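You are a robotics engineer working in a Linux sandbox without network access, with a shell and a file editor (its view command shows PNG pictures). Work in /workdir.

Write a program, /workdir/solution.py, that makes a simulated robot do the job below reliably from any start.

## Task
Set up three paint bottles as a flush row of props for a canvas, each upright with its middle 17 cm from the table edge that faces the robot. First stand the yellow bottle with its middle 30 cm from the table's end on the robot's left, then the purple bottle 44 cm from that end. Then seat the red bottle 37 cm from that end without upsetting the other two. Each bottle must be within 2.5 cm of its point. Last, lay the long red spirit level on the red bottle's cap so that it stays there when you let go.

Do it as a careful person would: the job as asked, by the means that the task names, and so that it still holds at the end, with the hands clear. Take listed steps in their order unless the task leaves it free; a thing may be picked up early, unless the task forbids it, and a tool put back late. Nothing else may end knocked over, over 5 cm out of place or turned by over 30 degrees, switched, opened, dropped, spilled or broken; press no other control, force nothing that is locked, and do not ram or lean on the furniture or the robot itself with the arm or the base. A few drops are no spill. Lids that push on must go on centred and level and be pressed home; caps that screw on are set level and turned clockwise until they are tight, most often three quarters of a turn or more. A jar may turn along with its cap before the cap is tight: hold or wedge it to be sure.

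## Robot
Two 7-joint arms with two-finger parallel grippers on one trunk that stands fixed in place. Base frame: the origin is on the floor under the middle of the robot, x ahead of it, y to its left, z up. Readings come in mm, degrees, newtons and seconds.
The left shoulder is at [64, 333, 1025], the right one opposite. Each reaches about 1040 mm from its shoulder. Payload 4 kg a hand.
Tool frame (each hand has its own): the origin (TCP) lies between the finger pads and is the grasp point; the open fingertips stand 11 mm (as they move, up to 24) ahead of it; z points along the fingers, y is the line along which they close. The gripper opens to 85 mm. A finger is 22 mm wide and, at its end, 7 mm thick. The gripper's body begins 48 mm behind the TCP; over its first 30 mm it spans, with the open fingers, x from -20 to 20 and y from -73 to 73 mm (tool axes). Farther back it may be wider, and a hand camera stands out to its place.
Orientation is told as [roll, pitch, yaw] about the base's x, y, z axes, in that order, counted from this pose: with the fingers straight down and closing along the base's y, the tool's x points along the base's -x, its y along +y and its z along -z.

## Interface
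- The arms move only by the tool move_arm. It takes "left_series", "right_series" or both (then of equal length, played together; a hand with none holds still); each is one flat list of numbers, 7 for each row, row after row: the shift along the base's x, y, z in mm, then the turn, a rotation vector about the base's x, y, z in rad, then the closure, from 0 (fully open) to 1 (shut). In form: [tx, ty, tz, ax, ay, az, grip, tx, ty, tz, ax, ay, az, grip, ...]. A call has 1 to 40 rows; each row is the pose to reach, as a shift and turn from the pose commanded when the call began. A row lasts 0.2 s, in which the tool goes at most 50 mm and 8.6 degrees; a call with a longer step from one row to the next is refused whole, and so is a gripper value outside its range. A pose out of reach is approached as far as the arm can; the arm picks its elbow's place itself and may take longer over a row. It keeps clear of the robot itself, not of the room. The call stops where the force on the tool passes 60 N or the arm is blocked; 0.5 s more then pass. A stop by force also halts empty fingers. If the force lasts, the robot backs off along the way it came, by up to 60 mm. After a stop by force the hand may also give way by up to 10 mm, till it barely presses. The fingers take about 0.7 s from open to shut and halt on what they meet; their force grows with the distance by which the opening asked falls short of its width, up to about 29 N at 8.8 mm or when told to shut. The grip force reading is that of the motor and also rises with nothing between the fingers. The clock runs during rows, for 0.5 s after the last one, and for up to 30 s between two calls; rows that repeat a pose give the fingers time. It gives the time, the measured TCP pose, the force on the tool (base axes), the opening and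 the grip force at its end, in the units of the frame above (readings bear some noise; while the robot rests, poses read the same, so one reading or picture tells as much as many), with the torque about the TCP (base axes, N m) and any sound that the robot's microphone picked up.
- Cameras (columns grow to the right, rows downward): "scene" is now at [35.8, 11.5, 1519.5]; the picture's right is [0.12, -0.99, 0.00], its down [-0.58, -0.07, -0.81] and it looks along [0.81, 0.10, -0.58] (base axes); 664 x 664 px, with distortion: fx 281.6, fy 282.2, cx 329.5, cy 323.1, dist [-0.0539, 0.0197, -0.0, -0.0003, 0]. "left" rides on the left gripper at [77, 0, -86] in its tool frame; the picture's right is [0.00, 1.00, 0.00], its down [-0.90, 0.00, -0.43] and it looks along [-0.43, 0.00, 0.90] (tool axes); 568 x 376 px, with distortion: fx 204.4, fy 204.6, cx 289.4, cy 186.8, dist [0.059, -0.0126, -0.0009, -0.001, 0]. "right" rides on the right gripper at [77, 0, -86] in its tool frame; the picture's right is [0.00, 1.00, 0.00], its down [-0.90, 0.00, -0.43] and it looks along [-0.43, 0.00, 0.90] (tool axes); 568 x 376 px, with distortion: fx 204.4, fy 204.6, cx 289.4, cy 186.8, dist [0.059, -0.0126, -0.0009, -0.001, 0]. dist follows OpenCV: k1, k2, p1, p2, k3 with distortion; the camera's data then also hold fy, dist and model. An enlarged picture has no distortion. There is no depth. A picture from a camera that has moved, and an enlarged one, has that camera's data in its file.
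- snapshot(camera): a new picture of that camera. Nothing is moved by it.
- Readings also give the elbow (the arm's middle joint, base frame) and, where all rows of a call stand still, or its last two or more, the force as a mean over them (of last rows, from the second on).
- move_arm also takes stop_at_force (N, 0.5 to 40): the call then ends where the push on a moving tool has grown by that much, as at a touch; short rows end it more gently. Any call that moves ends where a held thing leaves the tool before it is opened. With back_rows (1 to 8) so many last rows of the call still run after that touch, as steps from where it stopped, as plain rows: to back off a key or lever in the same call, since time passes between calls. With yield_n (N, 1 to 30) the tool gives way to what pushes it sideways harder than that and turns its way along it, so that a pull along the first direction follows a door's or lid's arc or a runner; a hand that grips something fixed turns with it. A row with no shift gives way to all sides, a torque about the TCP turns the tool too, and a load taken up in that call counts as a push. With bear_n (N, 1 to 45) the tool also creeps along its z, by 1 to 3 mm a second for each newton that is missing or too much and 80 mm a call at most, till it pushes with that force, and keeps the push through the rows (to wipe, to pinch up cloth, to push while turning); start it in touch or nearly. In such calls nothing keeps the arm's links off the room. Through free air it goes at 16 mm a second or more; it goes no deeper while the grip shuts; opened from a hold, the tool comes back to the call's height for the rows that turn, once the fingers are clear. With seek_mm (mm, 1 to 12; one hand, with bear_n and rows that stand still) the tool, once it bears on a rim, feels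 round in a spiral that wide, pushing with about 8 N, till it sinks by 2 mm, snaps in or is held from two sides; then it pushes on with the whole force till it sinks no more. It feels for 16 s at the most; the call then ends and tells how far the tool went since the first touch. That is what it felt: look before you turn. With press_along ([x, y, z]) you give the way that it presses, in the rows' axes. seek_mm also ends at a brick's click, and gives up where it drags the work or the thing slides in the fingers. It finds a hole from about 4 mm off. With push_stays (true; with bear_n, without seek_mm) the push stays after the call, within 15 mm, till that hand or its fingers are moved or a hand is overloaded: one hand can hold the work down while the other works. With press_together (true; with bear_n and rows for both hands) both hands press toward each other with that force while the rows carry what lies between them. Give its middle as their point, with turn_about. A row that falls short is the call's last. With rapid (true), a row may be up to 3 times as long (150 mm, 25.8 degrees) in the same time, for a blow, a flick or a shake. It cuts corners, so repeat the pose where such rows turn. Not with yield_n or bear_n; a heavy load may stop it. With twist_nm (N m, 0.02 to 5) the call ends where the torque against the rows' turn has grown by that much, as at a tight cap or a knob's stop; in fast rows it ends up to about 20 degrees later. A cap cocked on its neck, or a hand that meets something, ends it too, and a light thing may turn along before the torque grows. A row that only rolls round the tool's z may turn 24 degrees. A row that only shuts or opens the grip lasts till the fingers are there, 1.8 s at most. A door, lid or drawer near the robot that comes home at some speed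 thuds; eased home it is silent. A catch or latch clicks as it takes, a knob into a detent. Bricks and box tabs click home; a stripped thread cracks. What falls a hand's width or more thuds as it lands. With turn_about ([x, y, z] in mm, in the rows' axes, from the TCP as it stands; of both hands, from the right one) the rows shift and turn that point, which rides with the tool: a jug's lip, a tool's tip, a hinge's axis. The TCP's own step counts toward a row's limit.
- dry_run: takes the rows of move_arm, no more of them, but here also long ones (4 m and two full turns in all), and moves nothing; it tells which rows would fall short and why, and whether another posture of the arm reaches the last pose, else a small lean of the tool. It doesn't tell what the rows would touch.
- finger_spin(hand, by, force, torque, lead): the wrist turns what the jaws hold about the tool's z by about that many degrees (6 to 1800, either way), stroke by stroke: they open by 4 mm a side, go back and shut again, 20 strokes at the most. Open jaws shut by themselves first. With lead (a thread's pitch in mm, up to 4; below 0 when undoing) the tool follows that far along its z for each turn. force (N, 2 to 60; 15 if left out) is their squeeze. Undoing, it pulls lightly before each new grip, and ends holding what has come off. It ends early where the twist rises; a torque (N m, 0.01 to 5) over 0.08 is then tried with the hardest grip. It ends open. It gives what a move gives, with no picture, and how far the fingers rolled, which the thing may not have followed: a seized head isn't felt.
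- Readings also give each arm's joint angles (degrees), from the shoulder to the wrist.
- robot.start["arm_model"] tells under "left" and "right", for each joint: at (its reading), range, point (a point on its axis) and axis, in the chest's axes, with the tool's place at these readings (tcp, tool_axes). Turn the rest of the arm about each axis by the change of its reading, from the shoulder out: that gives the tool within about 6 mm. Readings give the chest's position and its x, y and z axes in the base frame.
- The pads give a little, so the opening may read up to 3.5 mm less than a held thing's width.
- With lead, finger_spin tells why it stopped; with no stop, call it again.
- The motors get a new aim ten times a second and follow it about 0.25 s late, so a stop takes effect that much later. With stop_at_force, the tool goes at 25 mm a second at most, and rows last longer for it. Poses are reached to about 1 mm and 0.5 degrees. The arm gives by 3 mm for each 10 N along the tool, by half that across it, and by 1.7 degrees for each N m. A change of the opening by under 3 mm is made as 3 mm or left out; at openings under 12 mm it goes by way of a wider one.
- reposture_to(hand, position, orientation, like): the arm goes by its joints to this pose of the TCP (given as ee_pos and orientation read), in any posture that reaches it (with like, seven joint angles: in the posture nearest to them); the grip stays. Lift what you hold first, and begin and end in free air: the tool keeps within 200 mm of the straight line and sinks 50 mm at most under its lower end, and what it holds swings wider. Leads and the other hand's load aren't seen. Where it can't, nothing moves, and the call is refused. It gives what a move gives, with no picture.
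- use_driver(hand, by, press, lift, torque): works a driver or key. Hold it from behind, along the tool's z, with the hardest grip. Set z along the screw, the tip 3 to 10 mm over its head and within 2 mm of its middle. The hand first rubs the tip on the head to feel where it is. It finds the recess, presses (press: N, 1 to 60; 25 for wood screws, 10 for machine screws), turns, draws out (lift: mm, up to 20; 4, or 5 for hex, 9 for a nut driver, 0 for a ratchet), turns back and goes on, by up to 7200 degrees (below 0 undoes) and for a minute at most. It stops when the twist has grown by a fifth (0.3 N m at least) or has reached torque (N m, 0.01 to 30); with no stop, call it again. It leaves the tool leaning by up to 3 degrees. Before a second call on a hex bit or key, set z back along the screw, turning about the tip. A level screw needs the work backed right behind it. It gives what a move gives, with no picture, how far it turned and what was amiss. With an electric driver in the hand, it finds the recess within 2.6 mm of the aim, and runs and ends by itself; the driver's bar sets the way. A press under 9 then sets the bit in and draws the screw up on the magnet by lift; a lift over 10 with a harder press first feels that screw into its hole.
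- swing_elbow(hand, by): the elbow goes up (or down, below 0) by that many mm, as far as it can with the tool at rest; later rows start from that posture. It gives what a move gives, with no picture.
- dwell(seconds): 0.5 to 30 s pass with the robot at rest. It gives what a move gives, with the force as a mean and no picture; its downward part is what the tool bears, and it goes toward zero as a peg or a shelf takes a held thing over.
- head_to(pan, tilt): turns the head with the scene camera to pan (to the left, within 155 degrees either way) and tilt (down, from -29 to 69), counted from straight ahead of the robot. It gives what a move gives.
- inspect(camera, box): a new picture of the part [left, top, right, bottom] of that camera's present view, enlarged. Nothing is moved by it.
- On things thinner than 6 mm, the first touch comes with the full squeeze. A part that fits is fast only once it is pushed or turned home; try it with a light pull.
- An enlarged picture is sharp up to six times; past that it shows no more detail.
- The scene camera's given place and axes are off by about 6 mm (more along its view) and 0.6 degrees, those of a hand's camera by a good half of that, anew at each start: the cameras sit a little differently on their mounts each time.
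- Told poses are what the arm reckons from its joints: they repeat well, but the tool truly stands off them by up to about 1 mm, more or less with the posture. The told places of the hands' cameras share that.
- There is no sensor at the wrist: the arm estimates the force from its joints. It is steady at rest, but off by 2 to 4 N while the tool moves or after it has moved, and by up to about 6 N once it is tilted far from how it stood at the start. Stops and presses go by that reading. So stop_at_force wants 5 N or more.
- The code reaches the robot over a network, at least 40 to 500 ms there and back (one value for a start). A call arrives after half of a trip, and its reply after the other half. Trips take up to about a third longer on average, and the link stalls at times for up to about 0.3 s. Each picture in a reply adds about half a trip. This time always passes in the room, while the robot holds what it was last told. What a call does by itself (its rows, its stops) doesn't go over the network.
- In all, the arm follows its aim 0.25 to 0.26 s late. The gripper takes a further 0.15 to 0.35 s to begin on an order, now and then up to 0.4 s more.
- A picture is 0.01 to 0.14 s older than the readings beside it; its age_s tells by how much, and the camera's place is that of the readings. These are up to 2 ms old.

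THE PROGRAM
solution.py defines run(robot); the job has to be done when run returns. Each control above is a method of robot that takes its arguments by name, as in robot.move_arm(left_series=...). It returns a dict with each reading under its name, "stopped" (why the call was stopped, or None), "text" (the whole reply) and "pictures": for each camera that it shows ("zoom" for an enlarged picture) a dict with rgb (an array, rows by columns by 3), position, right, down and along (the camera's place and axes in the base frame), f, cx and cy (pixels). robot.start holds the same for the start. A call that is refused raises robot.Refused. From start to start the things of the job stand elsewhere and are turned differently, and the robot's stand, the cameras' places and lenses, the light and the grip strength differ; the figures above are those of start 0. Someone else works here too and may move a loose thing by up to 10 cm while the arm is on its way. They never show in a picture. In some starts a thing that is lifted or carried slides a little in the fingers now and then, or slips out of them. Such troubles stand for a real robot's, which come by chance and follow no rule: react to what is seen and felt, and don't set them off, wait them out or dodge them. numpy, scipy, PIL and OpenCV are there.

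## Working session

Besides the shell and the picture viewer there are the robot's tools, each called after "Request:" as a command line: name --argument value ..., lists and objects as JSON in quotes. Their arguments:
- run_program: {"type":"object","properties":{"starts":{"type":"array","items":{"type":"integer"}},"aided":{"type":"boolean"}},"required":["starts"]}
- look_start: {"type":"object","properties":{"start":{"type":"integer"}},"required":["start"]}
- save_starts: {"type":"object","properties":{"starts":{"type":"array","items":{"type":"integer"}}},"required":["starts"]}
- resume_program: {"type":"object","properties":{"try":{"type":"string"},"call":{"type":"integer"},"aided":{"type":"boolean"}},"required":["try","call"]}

Start 0 reads:
clock: 0.0
left_ee_pos: [311.5, 211.0, 1211.7]
left_orientation: [-0.1, 0.0, 0.1]
left_ft_force: [0.0, 0.0, 0.0]
left_moment: [0.0, 0.0, 0.0]
left_gripper_width: 85.3
left_finger_force: 0.1
left_joint angles: [54.0, -4.9, 25.5, 80.3, 2.1, 104.1, 151.9]
left_elbow: [45.1, 360.0, 1444.1]
right_ee_pos: [348.2, -141.8, 1203.7]
right_orientation: [0.0, -0.1, 0.1]
right_ft_force: [0.0, 0.0, 0.0]
right_moment: [0.0, 0.0, 0.0]
right_gripper_width: 85.3
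right_finger_force: 0.0
right_joint angles: [25.3, 5.4, -8.9, 71.9, 1.0, 102.6, 146.2]
right_elbow: [96.9, -319.0, 1444.1]
chest position: [0.0, -0.2, 1024.8]
chest axes: [[1.0, -0.0002, 0.0], [0.0002, 1.0, 0.0], [0.0, 0.0, 1.0]]
head pan, tilt: [7.1, 35.5]
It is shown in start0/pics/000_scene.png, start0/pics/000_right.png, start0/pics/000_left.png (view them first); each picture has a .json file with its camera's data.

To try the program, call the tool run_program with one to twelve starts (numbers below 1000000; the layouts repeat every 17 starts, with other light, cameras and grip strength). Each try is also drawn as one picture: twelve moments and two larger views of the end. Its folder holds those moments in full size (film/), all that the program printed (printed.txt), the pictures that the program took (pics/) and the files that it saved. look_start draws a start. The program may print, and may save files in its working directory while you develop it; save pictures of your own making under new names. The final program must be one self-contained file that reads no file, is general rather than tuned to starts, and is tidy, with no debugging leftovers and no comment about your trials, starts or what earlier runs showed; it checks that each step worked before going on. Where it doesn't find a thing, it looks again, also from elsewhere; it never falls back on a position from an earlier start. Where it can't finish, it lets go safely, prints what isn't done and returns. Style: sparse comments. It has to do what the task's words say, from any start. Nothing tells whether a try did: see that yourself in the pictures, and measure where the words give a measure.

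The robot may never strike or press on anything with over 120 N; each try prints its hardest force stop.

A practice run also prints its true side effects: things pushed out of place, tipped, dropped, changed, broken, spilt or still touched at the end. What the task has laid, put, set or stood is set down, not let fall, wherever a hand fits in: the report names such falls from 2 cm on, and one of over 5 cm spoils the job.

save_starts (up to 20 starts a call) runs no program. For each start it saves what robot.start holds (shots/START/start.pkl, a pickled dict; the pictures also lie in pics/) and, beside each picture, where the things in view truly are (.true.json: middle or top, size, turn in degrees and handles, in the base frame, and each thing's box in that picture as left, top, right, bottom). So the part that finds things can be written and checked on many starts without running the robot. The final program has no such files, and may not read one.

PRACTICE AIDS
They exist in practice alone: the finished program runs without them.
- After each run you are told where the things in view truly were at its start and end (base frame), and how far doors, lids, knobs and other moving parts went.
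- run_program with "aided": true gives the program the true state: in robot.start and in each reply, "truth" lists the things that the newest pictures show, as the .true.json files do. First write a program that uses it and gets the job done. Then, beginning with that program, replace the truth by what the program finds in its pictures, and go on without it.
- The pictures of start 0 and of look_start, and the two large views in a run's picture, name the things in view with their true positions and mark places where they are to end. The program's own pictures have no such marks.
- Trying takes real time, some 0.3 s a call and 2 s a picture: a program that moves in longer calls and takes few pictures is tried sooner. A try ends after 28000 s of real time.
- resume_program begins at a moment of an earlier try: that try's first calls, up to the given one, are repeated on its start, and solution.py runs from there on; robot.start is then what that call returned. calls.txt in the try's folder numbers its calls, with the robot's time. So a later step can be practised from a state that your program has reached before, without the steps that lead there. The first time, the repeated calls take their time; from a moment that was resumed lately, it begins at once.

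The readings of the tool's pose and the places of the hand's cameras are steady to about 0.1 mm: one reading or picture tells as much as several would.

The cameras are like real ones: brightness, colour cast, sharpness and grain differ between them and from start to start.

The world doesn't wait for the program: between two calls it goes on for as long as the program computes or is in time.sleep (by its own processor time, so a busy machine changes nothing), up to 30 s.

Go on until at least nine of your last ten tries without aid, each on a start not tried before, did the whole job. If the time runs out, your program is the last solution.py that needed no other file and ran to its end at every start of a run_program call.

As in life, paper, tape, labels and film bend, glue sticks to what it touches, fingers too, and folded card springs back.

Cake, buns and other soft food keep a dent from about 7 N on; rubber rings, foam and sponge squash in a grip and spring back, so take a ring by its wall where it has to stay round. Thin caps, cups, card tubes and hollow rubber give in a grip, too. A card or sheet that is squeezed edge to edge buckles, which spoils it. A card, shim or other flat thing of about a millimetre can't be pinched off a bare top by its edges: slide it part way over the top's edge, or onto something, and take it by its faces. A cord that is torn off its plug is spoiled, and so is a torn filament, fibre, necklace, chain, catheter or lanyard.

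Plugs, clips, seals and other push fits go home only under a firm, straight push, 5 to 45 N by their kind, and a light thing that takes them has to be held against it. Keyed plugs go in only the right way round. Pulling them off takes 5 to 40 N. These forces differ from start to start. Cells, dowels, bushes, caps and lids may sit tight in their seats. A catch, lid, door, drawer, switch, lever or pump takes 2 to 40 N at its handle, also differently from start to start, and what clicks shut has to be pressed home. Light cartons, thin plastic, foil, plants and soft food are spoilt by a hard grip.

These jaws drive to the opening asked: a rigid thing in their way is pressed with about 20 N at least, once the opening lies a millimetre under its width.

```bash
cd /workdir; ls -laR . | head -50; cat start0/pics/*.json; nproc; python3 -c "import numpy, scipy, cv2, PIL; print(numpy.__version__, scipy.__version__, cv2.__version__, PIL.__version__)"
```

```text
.:
total 16
drwxr-xr-x  4 agent agent 4096 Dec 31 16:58 .
drwxr-xr-x 22 root  root  4096 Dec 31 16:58 ..
drwxr-xr-x  2 agent agent 4096 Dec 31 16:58 pics
drwxr-xr-x  3 agent agent 4096 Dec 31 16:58 start0

./pics:
total 8
drwxr-xr-x 2 agent agent 4096 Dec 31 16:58 .
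drwxr-xr-x 4 agent agent 4096 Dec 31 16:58 ..

./start0:
total 12
drwxr-xr-x 3 agent agent 4096 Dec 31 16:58 .
drwxr-xr-x 4 agent agent 4096 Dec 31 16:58 ..
drwxr-xr-x 2 agent agent 4096 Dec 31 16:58 pics

./start0/pics:
total 1064
drwxr-xr-x 2 agent agent   4096 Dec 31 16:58 .
drwxr-xr-x 3 agent agent   4096 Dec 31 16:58 ..
-rw-r--r-- 1 agent agent    273 Jan  1  1970 000_left.json
-rw-r--r-- 1 agent agent 230896 Jan  1  1970 000_left.png
-rw-r--r-- 1 agent agent    273 Jan  1  1970 000_right.json
-rw-r--r-- 1 agent agent 290170 Jan  1  1970 000_right.png
-rw-r--r-- 1 agent agent    270 Jan  1  1970 000_scene.json
-rw-r--r-- 1 agent agent 542310 Jan  1  1970 000_scene.png
{"position": [235.6, 210.7, 1297.9], "right": [-0.0019, 1.0, -0.0018], "down": [0.9023, 0.0024, 0.4311], "along": [0.4311, -0.0008, -0.9023], "f": 204.4, "cx": 289.4, "cy": 186.8, "fy": 204.6, "dist": [0.059, -0.0126, -0.0009, -0.001, 0], "model": "radial", "age_s": 0.042}{"position": [271.5, -141.2, 1289.9], "right": [-0.0037, 1.0, -0.0014], "down": [0.9017, 0.0039, 0.4326], "along": [0.4326, 0.0003, -0.9017], "f": 204.4, "cx": 289.4, "cy": 186.8, "fy": 204.6, "dist": [0.059, -0.0126, -0.0009, -0.001, 0], "model": "radial", "age_s": 0.044}{"position": [35.8, 11.5, 1519.5], "right": [0.1234, -0.9924, 0.0], "down": [-0.5764, -0.0717, -0.814], "along": [0.8078, 0.1004, -0.5808], "f": 281.6, "cx": 329.5, "cy": 323.1, "fy": 282.2, "dist": [-0.0539, 0.0197, -0.0, -0.0003, 0], "model": "radial", "age_s": 0.037}2
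2.3.5 1.16.1 4.12.0 12.3.0
```

View /workdir/start0/pics/000_scene.png

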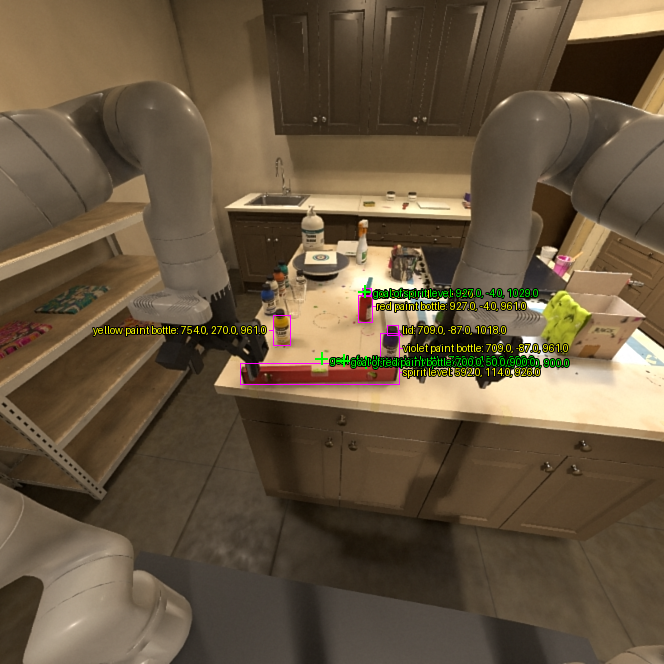

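View /workdir/start0/pics/000_right.png

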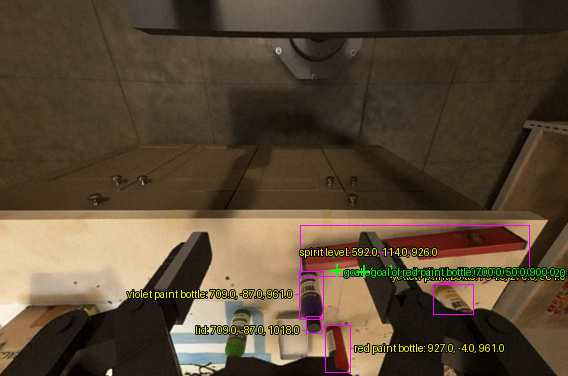

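View /workdir/start0/pics/000_left.png

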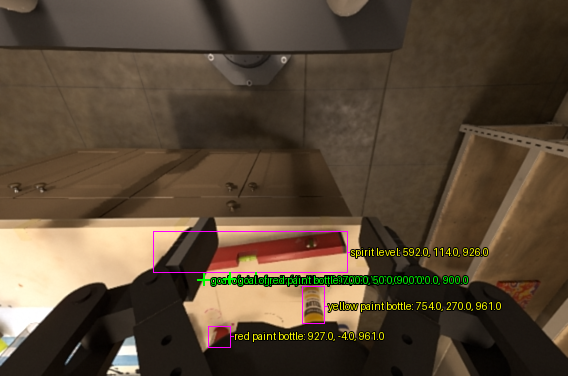

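Request:
save_starts --starts '[0,1,2,3,4,5,6,7,8,9,10,11,12,13,14,15,16]'

```text
shots/0: start.pkl, pics/000_scene.true.json, pics/000_right.true.json, pics/000_left.true.json
shots/1: start.pkl, pics/000_scene.true.json, pics/000_right.true.json, pics/000_left.true.json
shots/2: start.pkl, pics/000_scene.true.json, pics/000_right.true.json, pics/000_left.true.json
shots/3: start.pkl, pics/000_scene.true.json, pics/000_right.true.json, pics/000_left.true.json
shots/4: start.pkl, pics/000_scene.true.json, pics/000_right.true.json, pics/000_left.true.json
shots/5: start.pkl, pics/000_scene.true.json, pics/000_right.true.json, pics/000_left.true.json
shots/6: start.pkl, pics/000_scene.true.json, pics/000_right.true.json, pics/000_left.true.json
shots/7: start.pkl, pics/000_scene.true.json, pics/000_right.true.json, pics/000_left.true.json
shots/8: start.pkl, pics/000_scene.true.json, pics/000_right.true.json, pics/000_left.true.json
shots/9: start.pkl, pics/000_scene.true.json, pics/000_right.true.json, pics/000_left.true.json
shots/10: start.pkl, pics/000_scene.true.json, pics/000_right.true.json, pics/000_left.true.json
shots/11: start.pkl, pics/000_scene.true.json, pics/000_right.true.json, pics/000_left.true.json
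shots/12: start.pkl, pics/000_scene.true.json, pics/000_right.true.json, pics/000_left.true.json
shots/13: start.pkl, pics/000_scene.true.json, pics/000_right.true.json, pics/000_left.true.json
shots/14: start.pkl, pics/000_scene.true.json, pics/000_right.true.json, pics/000_left.true.json
shots/15: start.pkl, pics/000_scene.true.json, pics/000_right.true.json, pics/000_left.true.json
shots/16: start.pkl, pics/000_scene.true.json, pics/000_right.true.json, pics/000_left.true.json
```

```bash
cd /workdir; ls -R shots/0; cat shots/0/pics/000_scene.true.json; echo; python3 -c "
import pickle
d=pickle.load(open('shots/0/start.pkl','rb'))
for k,v in d.items():
    if k=='pictures':
        for c,p in v.items(): print(c,{a:(b.shape if hasattr(b,'shape') and a=='rgb' else b) for a,b in p.items()})
    else: print(k,':',v)
"
```

```text
shots/0:
pics
start.pkl

shots/0/pics:
000_left.json
000_left.png
000_left.true.json
000_right.json
000_right.png
000_right.true.json
000_scene.json
000_scene.png
000_scene.true.json
{"time_s": 0.0, "things": [{"name": "yellow paint bottle", "centre": [754.0, 270.0, 961.0], "size": [49.0, 49.0, 123.0], "yaw": -90.0, "tilt": 0, "foot_top_z": [900.0, 1023.0], "box": [273, 315, 290, 345]}, {"name": "island front edge", "top": [655.0, -310.0, 900.0], "size": [1360.0, 220.0], "yaw": -90.0}, {"name": "violet paint bottle", "centre": [709.0, -87.0, 961.0], "size": [49.0, 49.0, 123.0], "yaw": -67.0, "tilt": 0, "foot_top_z": [900.0, 1023.0], "box": [380, 333, 399, 363]}, {"name": "red paint bottle", "centre": [927.0, -4.0, 961.0], "size": [49.0, 49.0, 123.0], "yaw": 61.0, "tilt": 0, "foot_top_z": [900.0, 1023.0], "box": [358, 295, 372, 322]}, {"name": "spirit level", "centre": [592.0, 114.0, 926.0], "size": [450.0, 22.0, 52.0], "yaw": 99.0, "tilt": 0, "foot_top_z":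 [900.0, 952.0], "box": [240, 363, 399, 384]}, {"name": "lid", "centre": [927.0, -4.0, 1018.0], "size": [30.0, 30.0, 16.0], "yaw": 61.0, "tilt": 0, "foot_top_z": [1010.0, 1026.0], "box": [362, 288, 371, 296]}, {"name": "lid", "centre": [709.0, -87.0, 1018.0], "size": [30.0, 30.0, 16.0], "yaw": -67.0, "tilt": 0, "foot_top_z": [1010.0, 1026.0], "box": [387, 325, 398, 335]}]}
stopped : None
text : clock: 0.0
left_ee_pos: [311.5, 211.0, 1211.7]
left_orientation: [-0.1, 0.0, 0.1]
left_ft_force: [0.0, 0.0, 0.0]
left_moment: [0.0, 0.0, 0.0]
left_gripper_width: 85.3
left_finger_force: 0.1
left_joint angles: [54.0, -4.9, 25.5, 80.3, 2.1, 104.1, 151.9]
left_elbow: [45.1, 360.0, 1444.1]
right_ee_pos: [348.2, -141.8, 1203.7]
right_orientation: [0.0, -0.1, 0.1]
right_ft_force: [0.0, 0.0, 0.0]
right_moment: [0.0, 0.0, 0.0]
right_gripper_width: 85.3
right_finger_force: 0.0
right_joint angles: [25.3, 5.4, -8.9, 71.9, 1.0, 102.6, 146.2]
right_elbow: [96.9, -319.0, 1444.1]
chest position: [0.0, -0.2, 1024.8]
chest axes: [[1.0, -0.0002, 0.0], [0.0002, 1.0, 0.0], [0.0, 0.0, 1.0]]
head pan, tilt: [7.1, 35.5]
clock : 0.0
left_ee_pos : [311.5, 211.0, 1211.7]
left_orientation : [-0.1, 0.0, 0.1]
left_ft_force : [0.0, 0.0, 0.0]
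left_moment : [0.0, 0.0, 0.0]
left_gripper_width : 85.3
left_finger_force : 0.1
left_joint angles : [54.0, -4.9, 25.5, 80.3, 2.1, 104.1, 151.9]
left_elbow : [45.1, 360.0, 1444.1]
right_ee_pos : [348.2, -141.8, 1203.7]
right_orientation : [0.0, -0.1, 0.1]
right_ft_force : [0.0, 0.0, 0.0]
right_moment : [0.0, 0.0, 0.0]
right_gripper_width : 85.3
right_finger_force : 0.0
right_joint angles : [25.3, 5.4, -8.9, 71.9, 1.0, 102.6, 146.2]
right_elbow : [96.9, -319.0, 1444.1]
chest position : [0.0, -0.2, 1024.8]
chest axes : [[1.0, -0.0002, 0.0], [0.0002, 1.0, 0.0], [0.0, 0.0, 1.0]]
head pan, tilt : [7.1, 35.5]
scene {'position': array([  35.8,   11.5, 1519.5]), 'right': array([ 0.1234, -0.9924,  0.    ]), 'down': array([-0.5764, -0.0717, -0.814 ]), 'along': array([ 0.8078,  0.1004, -0.5808]), 'f': 281.6, 'cx': 329.5, 'cy': 323.1, 'fy': 282.2, 'dist': array([-0.0539,  0.0197, -0.    , -0.0003,  0.    ]), 'model': 'radial', 'age_s': 0.037, 'rgb': (664, 664, 3)}
right {'position': array([ 271.5, -141.2, 1289.9]), 'right': array([-0.0037,  1.    , -0.0014]), 'down': array([0.9017, 0.0039, 0.4326]), 'along': array([ 4.326e-01,  3.000e-04, -9.017e-01]), 'f': 204.4, 'cx': 289.4, 'cy': 186.8, 'fy': 204.6, 'dist': array([ 0.059 , -0.0126, -0.0009, -0.001 ,  0.    ]), 'model': 'radial', 'age_s': 0.044, 'rgb': (376, 568, 3)}
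left {'position': array([ 235.6,  210.7, 1297.9]), 'right': array([-0.0019,  1.    , -0.0018]), 'down': array([0.9023, 0.0024, 0.4311]), 'along': array([ 4.311e-01, -8.000e-04, -9.023e-01]), 'f': 204.4, 'cx': 289.4, 'cy': 186.8, 'fy': 204.6, 'dist': array([ 0.059 , -0.0126, -0.0009, -0.001 ,  0.    ]), 'model': 'radial', 'age_s': 0.042, 'rgb': (376, 568, 3)}
arm_model : {'left': {'at': [53.96, -4.9, 25.51, 80.29, 2.13, 104.06, 151.92], 'range': [[-175.0, 175.0], [-126.0, 126.0], [-175.0, 175.0], [2.0, 145.0], [-175.0, 175.0], [-117.0, 117.0], [-175.0, 175.0]], 'point': [[60.0, 330.0, -128.4], [64.3, 333.2, 0.0], [58.9, 351.4, 209.6], [45.3, 360.4, 419.5], [220.7, 259.9, 470.6], [311.4, 211.5, 496.4], [311.4, 211.1, 328.9]], 'axis': [[0.0, 0.0, -1.0], [0.8086, 0.5883, 0.0], [-0.0502, 0.069, 0.9963], [0.4774, 0.8779, -0.0368], [0.8562, -0.4554, 0.244], [0.4697, 0.8828, -0.0007], [0.0007, -0.0012, -1.0]], 'slides': [False, False, False, False, False, False, False], 'tcp': [311.5, 210.9, 186.9], 'tool_axes': [[-1.0, -0.0011, -0.0007], [-0.0011, 1.0, -0.0012], [0.0007, -0.0012, -1.0]]}, 'right': {'at': [25.28, 5.38, -8.89, 71.95, 0.96, 102.64, 146.24], 'range': [[-175.0, 175.0], [-126.0, 126.0], [-175.0, 175.0], [2.0, 145.0], [-175.0, 175.0], [-117.0, 117.0], [-175.0, 175.0]], 'point': [[60.0, -330.0, -128.4], [62.3, -334.9, 0.0], [82.9, -332.2, 209.5], [97.1, -318.5, 419.0], [262.2, -199.7, 465.0], [347.8, -141.9, 488.4], [348.1, -141.9, 320.9]], 'axis': [[0.0, 0.0, 1.0], [-0.427, 0.9043, 0.0], [-0.0848, -0.04, -0.9956], [-0.561, 0.8277, 0.0145], [-0.8092, -0.5446, -0.2205], [-0.558, 0.8299, -0.0018], [-0.0024, 0.0006, 1.0]], 'slides': [False, False, False, False, False, False, False], 'tcp': [348.5, -141.9, 178.9], 'tool_axes': [[-1.0, -0.0027, -0.0024], [-0.0027, 1.0, -0.0006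], [0.0024, -0.0006, -1.0]]}}
```

```bash
cd /workdir; python3 -c "
import pickle,json
for s in range(17):
    d=pickle.load(open(f'shots/{s}/start.pkl','rb'))
    print('==',s,d['left_ee_pos'],d['right_ee_pos'],d['chest position'],d['head pan, tilt'],d['pictures']['scene']['position'],d['pictures']['scene']['f'],d['pictures']['left']['f'])
    seen=set()
    for c in ['scene','left','right']:
      for t in json.load(open(f'shots/{s}/pics/000_{c}.true.json'))['things']:
        k=(t['name'],str(t.get('centre')))
        if k in seen: continue
        seen.add(k)
        print('   ',c[0],t['name'],t.get('centre',t.get('top')),t['size'],t['yaw'],t.get('tilt'),t.get('foot_top_z'))
"
```

```text
== 0 [311.5, 211.0, 1211.7] [348.2, -141.8, 1203.7] [0.0, -0.2, 1024.8] [7.1, 35.5] [  35.8   11.5 1519.5] 281.6 204.4
    s yellow paint bottle [754.0, 270.0, 961.0] [49.0, 49.0, 123.0] -90.0 0 [900.0, 1023.0]
    s island front edge [655.0, -310.0, 900.0] [1360.0, 220.0] -90.0 None None
    s violet paint bottle [709.0, -87.0, 961.0] [49.0, 49.0, 123.0] -67.0 0 [900.0, 1023.0]
    s red paint bottle [927.0, -4.0, 961.0] [49.0, 49.0, 123.0] 61.0 0 [900.0, 1023.0]
    s spirit level [592.0, 114.0, 926.0] [450.0, 22.0, 52.0] 99.0 0 [900.0, 952.0]
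    s lid [927.0, -4.0, 1018.0] [30.0, 30.0, 16.0] 61.0 0 [1010.0, 1026.0]
    s lid [709.0, -87.0, 1018.0] [30.0, 30.0, 16.0] -67.0 0 [1010.0, 1026.0]
== 1 [309.0, 569.0, 1164.3] [351.5, -134.0, 1164.5] [0.0, -0.1, 1024.9] [0.8, 46.6] [2.8000e+01 1.1000e+00 1.5023e+03] 365.6 204.4
    s yellow paint bottle [675.0, 270.0, 961.0] [49.0, 49.0, 123.0] -90.0 0 [900.0, 1023.0]
    s island front edge [655.0, -310.0, 900.0] [1360.0, 220.0] -90.0 None None
    s violet paint bottle [658.0, -175.0, 961.0] [49.0, 49.0, 123.0] -157.0 0 [900.0, 1023.0]
    s red paint bottle [875.0, -9.0, 961.0] [49.0, 49.0, 123.0] 17.0 0 [900.0, 1023.0]
    s spirit level [561.0, -45.0, 926.0] [450.0, 22.0, 52.0] -87.0 0 [900.0, 952.0]
    s lid [875.0, -9.0, 1018.0] [30.0, 30.0, 16.0] 17.0 0 [1010.0, 1026.0]
    s lid [658.0, -175.0, 1018.0] [30.0, 30.0, 16.0] -157.0 0 [1010.0, 1026.0]
== 2 [314.4, 570.7, 1164.5] [343.1, -153.6, 1207.9] [0.1, -0.1, 1024.9] [3.9, 43.9] [  30.2    5.8 1506.3] 346.0 204.4
    s yellow paint bottle [664.0, 220.0, 961.0] [49.0, 49.0, 123.0] -90.0 0 [900.0, 1023.0]
    s island front edge [655.0, -360.0, 900.0] [1360.0, 220.0] -90.0 None None
    s violet paint bottle [623.0, -241.0, 961.0] [49.0, 49.0, 123.0] -100.0 0 [900.0, 1023.0]
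    s red paint bottle [862.0, 24.0, 961.0] [49.0, 49.0, 123.0] 65.0 0 [900.0, 1023.0]
    s spirit level [554.0, 0.0, 926.0] [450.0, 22.0, 52.0] -90.0 0 [900.0, 952.0]
    s lid [862.0, 24.0, 1018.0] [30.0, 30.0, 16.0] 65.0 0 [1010.0, 1026.0]
    s lid [623.0, -241.0, 1018.0] [30.0, 30.0, 16.0] -100.0 0 [1010.0, 1026.0]
== 3 [310.0, 574.1, 1164.1] [351.8, -132.7, 1165.0] [-0.1, 0.0, 1024.8] [4.8, 38.4] [  34.3    7.6 1514.8] 346.0 204.4
    s yellow paint bottle [700.0, 192.0, 961.0] [49.0, 49.0, 123.0] -90.0 0 [900.0, 1023.0]
    s violet paint bottle [649.0, -238.0, 961.0] [49.0, 49.0, 123.0] 44.0 0 [900.0, 1023.0]
    s red paint bottle [865.0, 17.0, 961.0] [49.0, 49.0, 123.0] 150.0 0 [900.0, 1023.0]
    s spirit level [585.0, 127.0, 926.0] [450.0, 22.0, 52.0] -76.0 0 [900.0, 952.0]
    s lid [865.0, 17.0, 1018.0] [30.0, 30.0, 16.0] 150.0 0 [1010.0, 1026.0]
    s lid [649.0, -238.0, 1018.0] [30.0, 30.0, 16.0] 44.0 0 [1010.0, 1026.0]
== 4 [307.2, 577.8, 1194.5] [362.9, -100.1, 1204.1] [-0.0, -0.0, 1024.6] [3.9, 42.0] [  34.4    6.2 1506.8] 307.3 204.4
    s yellow paint bottle [744.0, 220.0, 961.0] [49.0, 49.0, 123.0] -90.0 0 [900.0, 1023.0]
    s island front edge [655.0, -360.0, 900.0] [1360.0, 220.0] -90.0 None None
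    s violet paint bottle [680.0, -181.0, 961.0] [49.0, 49.0, 123.0] -122.0 0 [900.0, 1023.0]
    s red paint bottle [868.0, 6.0, 961.0] [49.0, 49.0, 123.0] -37.0 0 [900.0, 1023.0]
    s spirit level [746.0, 144.0, 926.0] [450.0, 22.0, 52.0] 0.0 0 [900.0, 952.0]
    s lid [868.0, 6.0, 1018.0] [30.0, 30.0, 16.0] -37.0 0 [1010.0, 1026.0]
    s lid [680.0, -181.0, 1018.0] [30.0, 30.0, 16.0] -122.0 0 [1010.0, 1026.0]
== 5 [298.0, 586.3, 1164.9] [346.3, -147.0, 1164.3] [0.1, -0.1, 1024.8] [5.9, 39.9] [  33.1    9.2 1512.4] 322.4 204.4
    s yellow paint bottle [615.0, 270.0, 961.0] [49.0, 49.0, 123.0] -90.0 0 [900.0, 1023.0]
    s island front edge [605.0, -310.0, 900.0] [1360.0, 220.0] -90.0 None None
    s violet paint bottle [591.0, -110.0, 961.0] [49.0, 49.0, 123.0] 71.0 0 [900.0, 1023.0]
    s red paint bottle [791.0, -2.0, 961.0] [49.0, 49.0, 123.0] 76.0 0 [900.0, 1023.0]
    s spirit level [505.0, 50.0, 926.0] [450.0, 22.0, 52.0] -90.0 0 [900.0, 952.0]
    s lid [791.0, -2.0, 1018.0] [30.0, 30.0, 16.0] 76.0 0 [1010.0, 1026.0]
    s lid [591.0, -110.0, 1018.0] [30.0, 30.0, 16.0] 71.0 0 [1010.0, 1026.0]
    s lid [715.0, -270.0, 1018.0] [30.0, 30.0, 16.0] -90.0 0 [1010.0, 1026.0]
    s green paint bottle [715.0, -270.0, 961.0] [49.0, 49.0, 123.0] -90.0 0 [900.0, 1023.0]
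== 6 [288.8, 593.5, 1164.8] [350.4, -137.3, 1164.6] [-0.1, 0.1, 1024.7] [14.7, 35.5] [  33.5   23.5 1519.5] 295.1 204.4
    s yellow paint bottle [653.0, 270.0, 961.0] [49.0, 49.0, 123.0] -90.0 0 [900.0, 1023.0]
    s island front edge [555.0, -310.0, 900.0] [1360.0, 220.0] -90.0 None None
    s violet paint bottle [649.0, -206.0, 961.0] [49.0, 49.0, 123.0] 93.0 0 [900.0, 1023.0]
    s red paint bottle [868.0, 28.0, 961.0] [49.0, 49.0, 123.0] -8.0 0 [900.0, 1023.0]
    s spirit level [493.0, 251.0, 926.0] [450.0, 22.0, 52.0] -78.0 0 [900.0, 952.0]
    s lid [868.0, 28.0, 1018.0] [30.0, 30.0, 16.0] -8.0 0 [1010.0, 1026.0]
    s lid [649.0, -206.0, 1018.0] [30.0, 30.0, 16.0] 93.0 0 [1010.0, 1026.0]
    s lid [753.0, -270.0, 1018.0] [30.0, 30.0, 16.0] -90.0 0 [1010.0, 1026.0]
== 7 [305.2, 579.0, 1164.4] [347.4, -143.2, 1213.0] [0.0, 0.1, 1024.8] [8.0, 34.6] [  36.1   13.  1520.9] 340.8 204.4
    s yellow paint bottle [650.0, 240.0, 961.0] [49.0, 49.0, 123.0] -90.0 0 [900.0, 1023.0]
    s island front edge [605.0, -310.0, 900.0] [1360.0, 220.0] -90.0 None None
    s violet paint bottle [607.0, -212.0, 961.0] [49.0, 49.0, 123.0] 179.0 0 [900.0, 1023.0]
    s red paint bottle [830.0, 17.0, 961.0] [49.0, 49.0, 123.0] -102.0 0 [900.0, 1023.0]
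    s spirit level [520.0, -18.0, 926.0] [450.0, 22.0, 52.0] -91.0 0 [900.0, 952.0]
    s lid [830.0, 17.0, 1018.0] [30.0, 30.0, 16.0] -102.0 0 [1010.0, 1026.0]
    s lid [607.0, -212.0, 1018.0] [30.0, 30.0, 16.0] 179.0 0 [1010.0, 1026.0]
== 8 [414.9, 198.6, 1164.5] [347.6, -143.8, 1213.4] [0.0, 0.1, 1024.9] [-5.6, 47.8] [  26.5   -8.1 1500.6] 284.9 204.4
    s yellow paint bottle [749.0, 220.0, 961.0] [49.0, 49.0, 123.0] -90.0 0 [900.0, 1023.0]
    s island front edge [655.0, -360.0, 900.0] [1360.0, 220.0] -90.0 None None
    s violet paint bottle [711.0, -235.0, 961.0] [49.0, 49.0, 123.0] 81.0 0 [900.0, 1023.0]
    s red paint bottle [931.0, -7.0, 961.0] [49.0, 49.0, 123.0] -93.0 0 [900.0, 1023.0]
    s spirit level [598.0, 49.0, 926.0] [450.0, 22.0, 52.0] -87.0 0 [900.0, 952.0]
    s lid [931.0, -7.0, 1018.0] [30.0, 30.0, 16.0] -93.0 0 [1010.0, 1026.0]
    s lid [749.0, 220.0, 1018.0] [30.0, 30.0, 16.0] -90.0 0 [1010.0, 1026.0]
    s lid [711.0, -235.0, 1018.0] [30.0, 30.0, 16.0] 81.0 0 [1010.0, 1026.0]
== 9 [346.2, 148.1, 1165.0] [358.7, -114.4, 1191.0] [0.0, 0.1, 1024.8] [0.7, 34.9] [3.7000e+01 1.1000e+00 1.5205e+03] 348.4 204.4
    s yellow paint bottle [753.0, 220.0, 961.0] [49.0, 49.0, 123.0] -90.0 0 [900.0, 1023.0]
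    s island front edge [655.0, -360.0, 900.0] [1360.0, 220.0] -90.0 None None
    s violet paint bottle [678.0, -202.0, 961.0] [49.0, 49.0, 123.0] 170.0 0 [900.0, 1023.0]
    s red paint bottle [975.0, 20.0, 961.0] [49.0, 49.0, 123.0] -111.0 0 [900.0, 1023.0]
    s spirit level [577.0, 59.0, 926.0] [450.0, 22.0, 52.0] -99.0 0 [900.0, 952.0]
    s lid [975.0, 20.0, 1018.0] [30.0, 30.0, 16.0] -111.0 0 [1010.0, 1026.0]
    s lid [678.0, -202.0, 1018.0] [30.0, 30.0, 16.0] 170.0 0 [1010.0, 1026.0]
    s lid [753.0, 220.0, 1018.0] [30.0, 30.0, 16.0] -90.0 0 [1010.0, 1026.0]
== 10 [321.0, 562.9, 1164.6] [341.3, -157.6, 1164.9] [-0.2, -0.0, 1025.0] [-3.4, 49.9] [  24.7   -4.8 1497.6] 280.1 204.4
    s yellow paint bottle [683.0, 220.0, 961.0] [49.0, 49.0, 123.0] -90.0 0 [900.0, 1023.0]
    s violet paint bottle [671.0, -253.0, 961.0] [49.0, 49.0, 123.0] 84.0 0 [900.0, 1023.0]
    s red paint bottle [893.0, -29.0, 961.0] [49.0, 49.0, 123.0] -17.0 0 [900.0, 1023.0]
    s spirit level [522.0, -60.0, 926.0] [450.0, 22.0, 52.0] 95.0 0 [900.0, 952.0]
    s lid [893.0, -29.0, 1018.0] [30.0, 30.0, 16.0] -17.0 0 [1010.0, 1026.0]
    s lid [671.0, -253.0, 1018.0] [30.0, 30.0, 16.0] 84.0 0 [1010.0, 1026.0]
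== 11 [333.6, 548.2, 1164.2] [388.3, -246.6, 1164.5] [-0.1, -0.1, 1024.8] [-10.4, 50.2] [  23.2  -14.5 1497.1] 298.2 204.4
    s yellow paint bottle [705.0, 170.0, 961.0] [49.0, 49.0, 123.0] -90.0 0 [900.0, 1023.0]
    s violet paint bottle [710.0, -190.0, 961.0] [49.0, 49.0, 123.0] 101.0 0 [900.0, 1023.0]
    s red paint bottle [890.0, -45.0, 961.0] [49.0, 49.0, 123.0] -105.0 0 [900.0, 1023.0]
    s spirit level [557.0, -205.0, 926.0] [450.0, 22.0, 52.0] -85.0 0 [900.0, 952.0]
    s lid [890.0, -45.0, 1018.0] [30.0, 30.0, 16.0] -105.0 0 [1010.0, 1026.0]
    s lid [710.0, -190.0, 1018.0] [30.0, 30.0, 16.0] 101.0 0 [1010.0, 1026.0]
== 12 [336.2, 544.7, 1164.3] [346.8, -145.5, 1197.6] [-0.1, 0.0, 1024.6] [-7.3, 40.3] [  40.7  -12.4 1505. ] 314.2 204.4
    s yellow paint bottle [700.0, 151.0, 961.0] [49.0, 49.0, 123.0] -90.0 0 [900.0, 1023.0]
    s violet paint bottle [722.0, -227.0, 961.0] [49.0, 49.0, 123.0] 66.0 0 [900.0, 1023.0]
    s red paint bottle [870.0, -109.0, 961.0] [49.0, 49.0, 123.0] 97.0 0 [900.0, 1023.0]
    s spirit level [612.0, -106.0, 926.0] [450.0, 22.0, 52.0] -99.0 0 [900.0, 952.0]
    s lid [870.0, -109.0, 1018.0] [30.0, 30.0, 16.0] 97.0 0 [1010.0, 1026.0]
== 13 [306.2, 578.8, 1184.7] [416.9, -193.1, 1164.9] [-0.1, 0.2, 1024.8] [0.3, 33.2] [3.7900e+01 5.0000e-01 1.5232e+03] 365.7 204.4
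    s yellow paint bottle [682.0, 220.0, 961.0] [49.0, 49.0, 123.0] -90.0 0 [900.0, 1023.0]
    s island front edge [605.0, -360.0, 900.0] [1360.0, 220.0] -90.0 None None
    s violet paint bottle [696.0, -139.0, 961.0] [49.0, 49.0, 123.0] -164.0 0 [900.0, 1023.0]
    s red paint bottle [906.0, 66.0, 961.0] [49.0, 49.0, 123.0] 83.0 0 [900.0, 1023.0]
    s spirit level [572.0, 0.0, 926.0] [450.0, 22.0, 52.0] -90.0 0 [900.0, 952.0]
    s lid [906.0, 66.0, 1018.0] [30.0, 30.0, 16.0] 83.0 0 [1010.0, 1026.0]
    s lid [696.0, -139.0, 1018.0] [30.0, 30.0, 16.0] -164.0 0 [1010.0, 1026.0]
    s lid [782.0, -320.0, 1018.0] [30.0, 30.0, 16.0] -90.0 0 [1010.0, 1026.0]
    s green paint bottle [782.0, -320.0, 961.0] [49.0, 49.0, 123.0] -90.0 0 [900.0, 1023.0]
== 14 [413.2, 202.3, 1164.7] [355.1, -124.8, 1196.9] [0.2, 0.2, 1024.7] [-1.5, 42.2] [  31.8   -2.2 1508.9] 285.6 204.4
    s yellow paint bottle [598.0, 220.0, 961.0] [49.0, 49.0, 123.0] -90.0 0 [900.0, 1023.0]
    s island front edge [605.0, -360.0, 900.0] [1360.0, 220.0] -90.0 None None
    s violet paint bottle [597.0, -166.0, 961.0] [49.0, 49.0, 123.0] 42.0 0 [900.0, 1023.0]
    s red paint bottle [815.0, -43.0, 961.0] [49.0, 49.0, 123.0] 16.0 0 [900.0, 1023.0]
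    s spirit level [512.0, 89.0, 926.0] [450.0, 22.0, 52.0] 88.0 0 [900.0, 952.0]
    s lid [815.0, -43.0, 1018.0] [30.0, 30.0, 16.0] 16.0 0 [1010.0, 1026.0]
    s lid [598.0, 220.0, 1018.0] [30.0, 30.0, 16.0] -90.0 0 [1010.0, 1026.0]
    s lid [597.0, -166.0, 1018.0] [30.0, 30.0, 16.0] 42.0 0 [1010.0, 1026.0]
    s lid [763.0, 320.0, 1018.0] [30.0, 30.0, 16.0] -47.0 0 [1010.0, 1026.0]
    s plastic cup [758.0, 222.0, 947.0] [72.0, 72.0, 94.0] -90.0 0 [900.0, 994.0]
    s blue paint bottle [763.0, 320.0, 961.0] [49.0, 49.0, 123.0] -46.0 0 [900.0, 1023.0]
    s lid [698.0, -320.0, 1018.0] [30.0, 30.0, 16.0] -90.0 0 [1010.0, 1026.0]
== 15 [296.8, 587.7, 1164.7] [347.7, -143.1, 1164.8] [0.0, 0.2, 1024.9] [5.8, 53.6] [  20.6    7.7 1492.5] 283.9 204.4
    s yellow paint bottle [562.0, 270.0, 961.0] [49.0, 49.0, 123.0] -90.0 0 [900.0, 1023.0]
    s island front edge [555.0, -310.0, 900.0] [1360.0, 220.0] -90.0 None None
    s violet paint bottle [633.0, -115.0, 961.0] [49.0, 49.0, 123.0] -103.0 0 [900.0, 1023.0]
    s red paint bottle [742.0, 54.0, 961.0] [49.0, 49.0, 123.0] -116.0 0 [900.0, 1023.0]
    s spirit level [491.0, -39.0, 926.0] [450.0, 22.0, 52.0] 96.0 0 [900.0, 952.0]
    s lid [742.0, 54.0, 1018.0] [30.0, 30.0, 16.0] -116.0 0 [1010.0, 1026.0]
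    s lid [633.0, -115.0, 1018.0] [30.0, 30.0, 16.0] -103.0 0 [1010.0, 1026.0]
    s lid [662.0, -270.0, 1018.0] [30.0, 30.0, 16.0] -90.0 0 [1010.0, 1026.0]
    s green paint bottle [662.0, -270.0, 961.0] [49.0, 49.0, 123.0] -90.0 0 [900.0, 1023.0]
    s lid [562.0, 270.0, 1018.0] [30.0, 30.0, 16.0] -90.0 0 [1010.0, 1026.0]
== 16 [319.6, 565.4, 1189.9] [414.7, -198.6, 1164.1] [-0.1, 0.1, 1024.9] [1.6, 39.6] [  33.8    2.5 1512.9] 344.7 204.4
    s yellow paint bottle [708.0, 220.0, 961.0] [49.0, 49.0, 123.0] -90.0 0 [900.0, 1023.0]
    s island front edge [605.0, -360.0, 900.0] [1360.0, 220.0] -90.0 None None
    s violet paint bottle [671.0, -292.0, 961.0] [49.0, 49.0, 123.0] -15.0 0 [900.0, 1023.0]
    s red paint bottle [911.0, -13.0, 961.0] [49.0, 49.0, 123.0] -160.0 0 [900.0, 1023.0]
    s spirit level [598.0, 0.0, 926.0] [450.0, 22.0, 52.0] -90.0 0 [900.0, 952.0]
    s lid [911.0, -13.0, 1018.0] [30.0, 30.0, 16.0] -160.0 0 [1010.0, 1026.0]
    s lid [671.0, -292.0, 1018.0] [30.0, 30.0, 16.0] -15.0 0 [1010.0, 1026.0]
    s lid [808.0, -320.0, 1018.0] [30.0, 30.0, 16.0] -90.0 0 [1010.0, 1026.0]
```

```bash
cd /workdir; mkdir -p v; python3 -c "
from PIL import Image
for n,g in enumerate([range(0,6),range(6,12),range(12,17)]):
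    im=Image.new('RGB',(664*3,664*2))
    for i,s in enumerate(g):
        im.paste(Image.open(f'shots/{s}/pics/000_scene.png'),(664*(i%3),664*(i//3)))
    im.save(f'v/m{n}.png')
"
```

```text
(no output)
```

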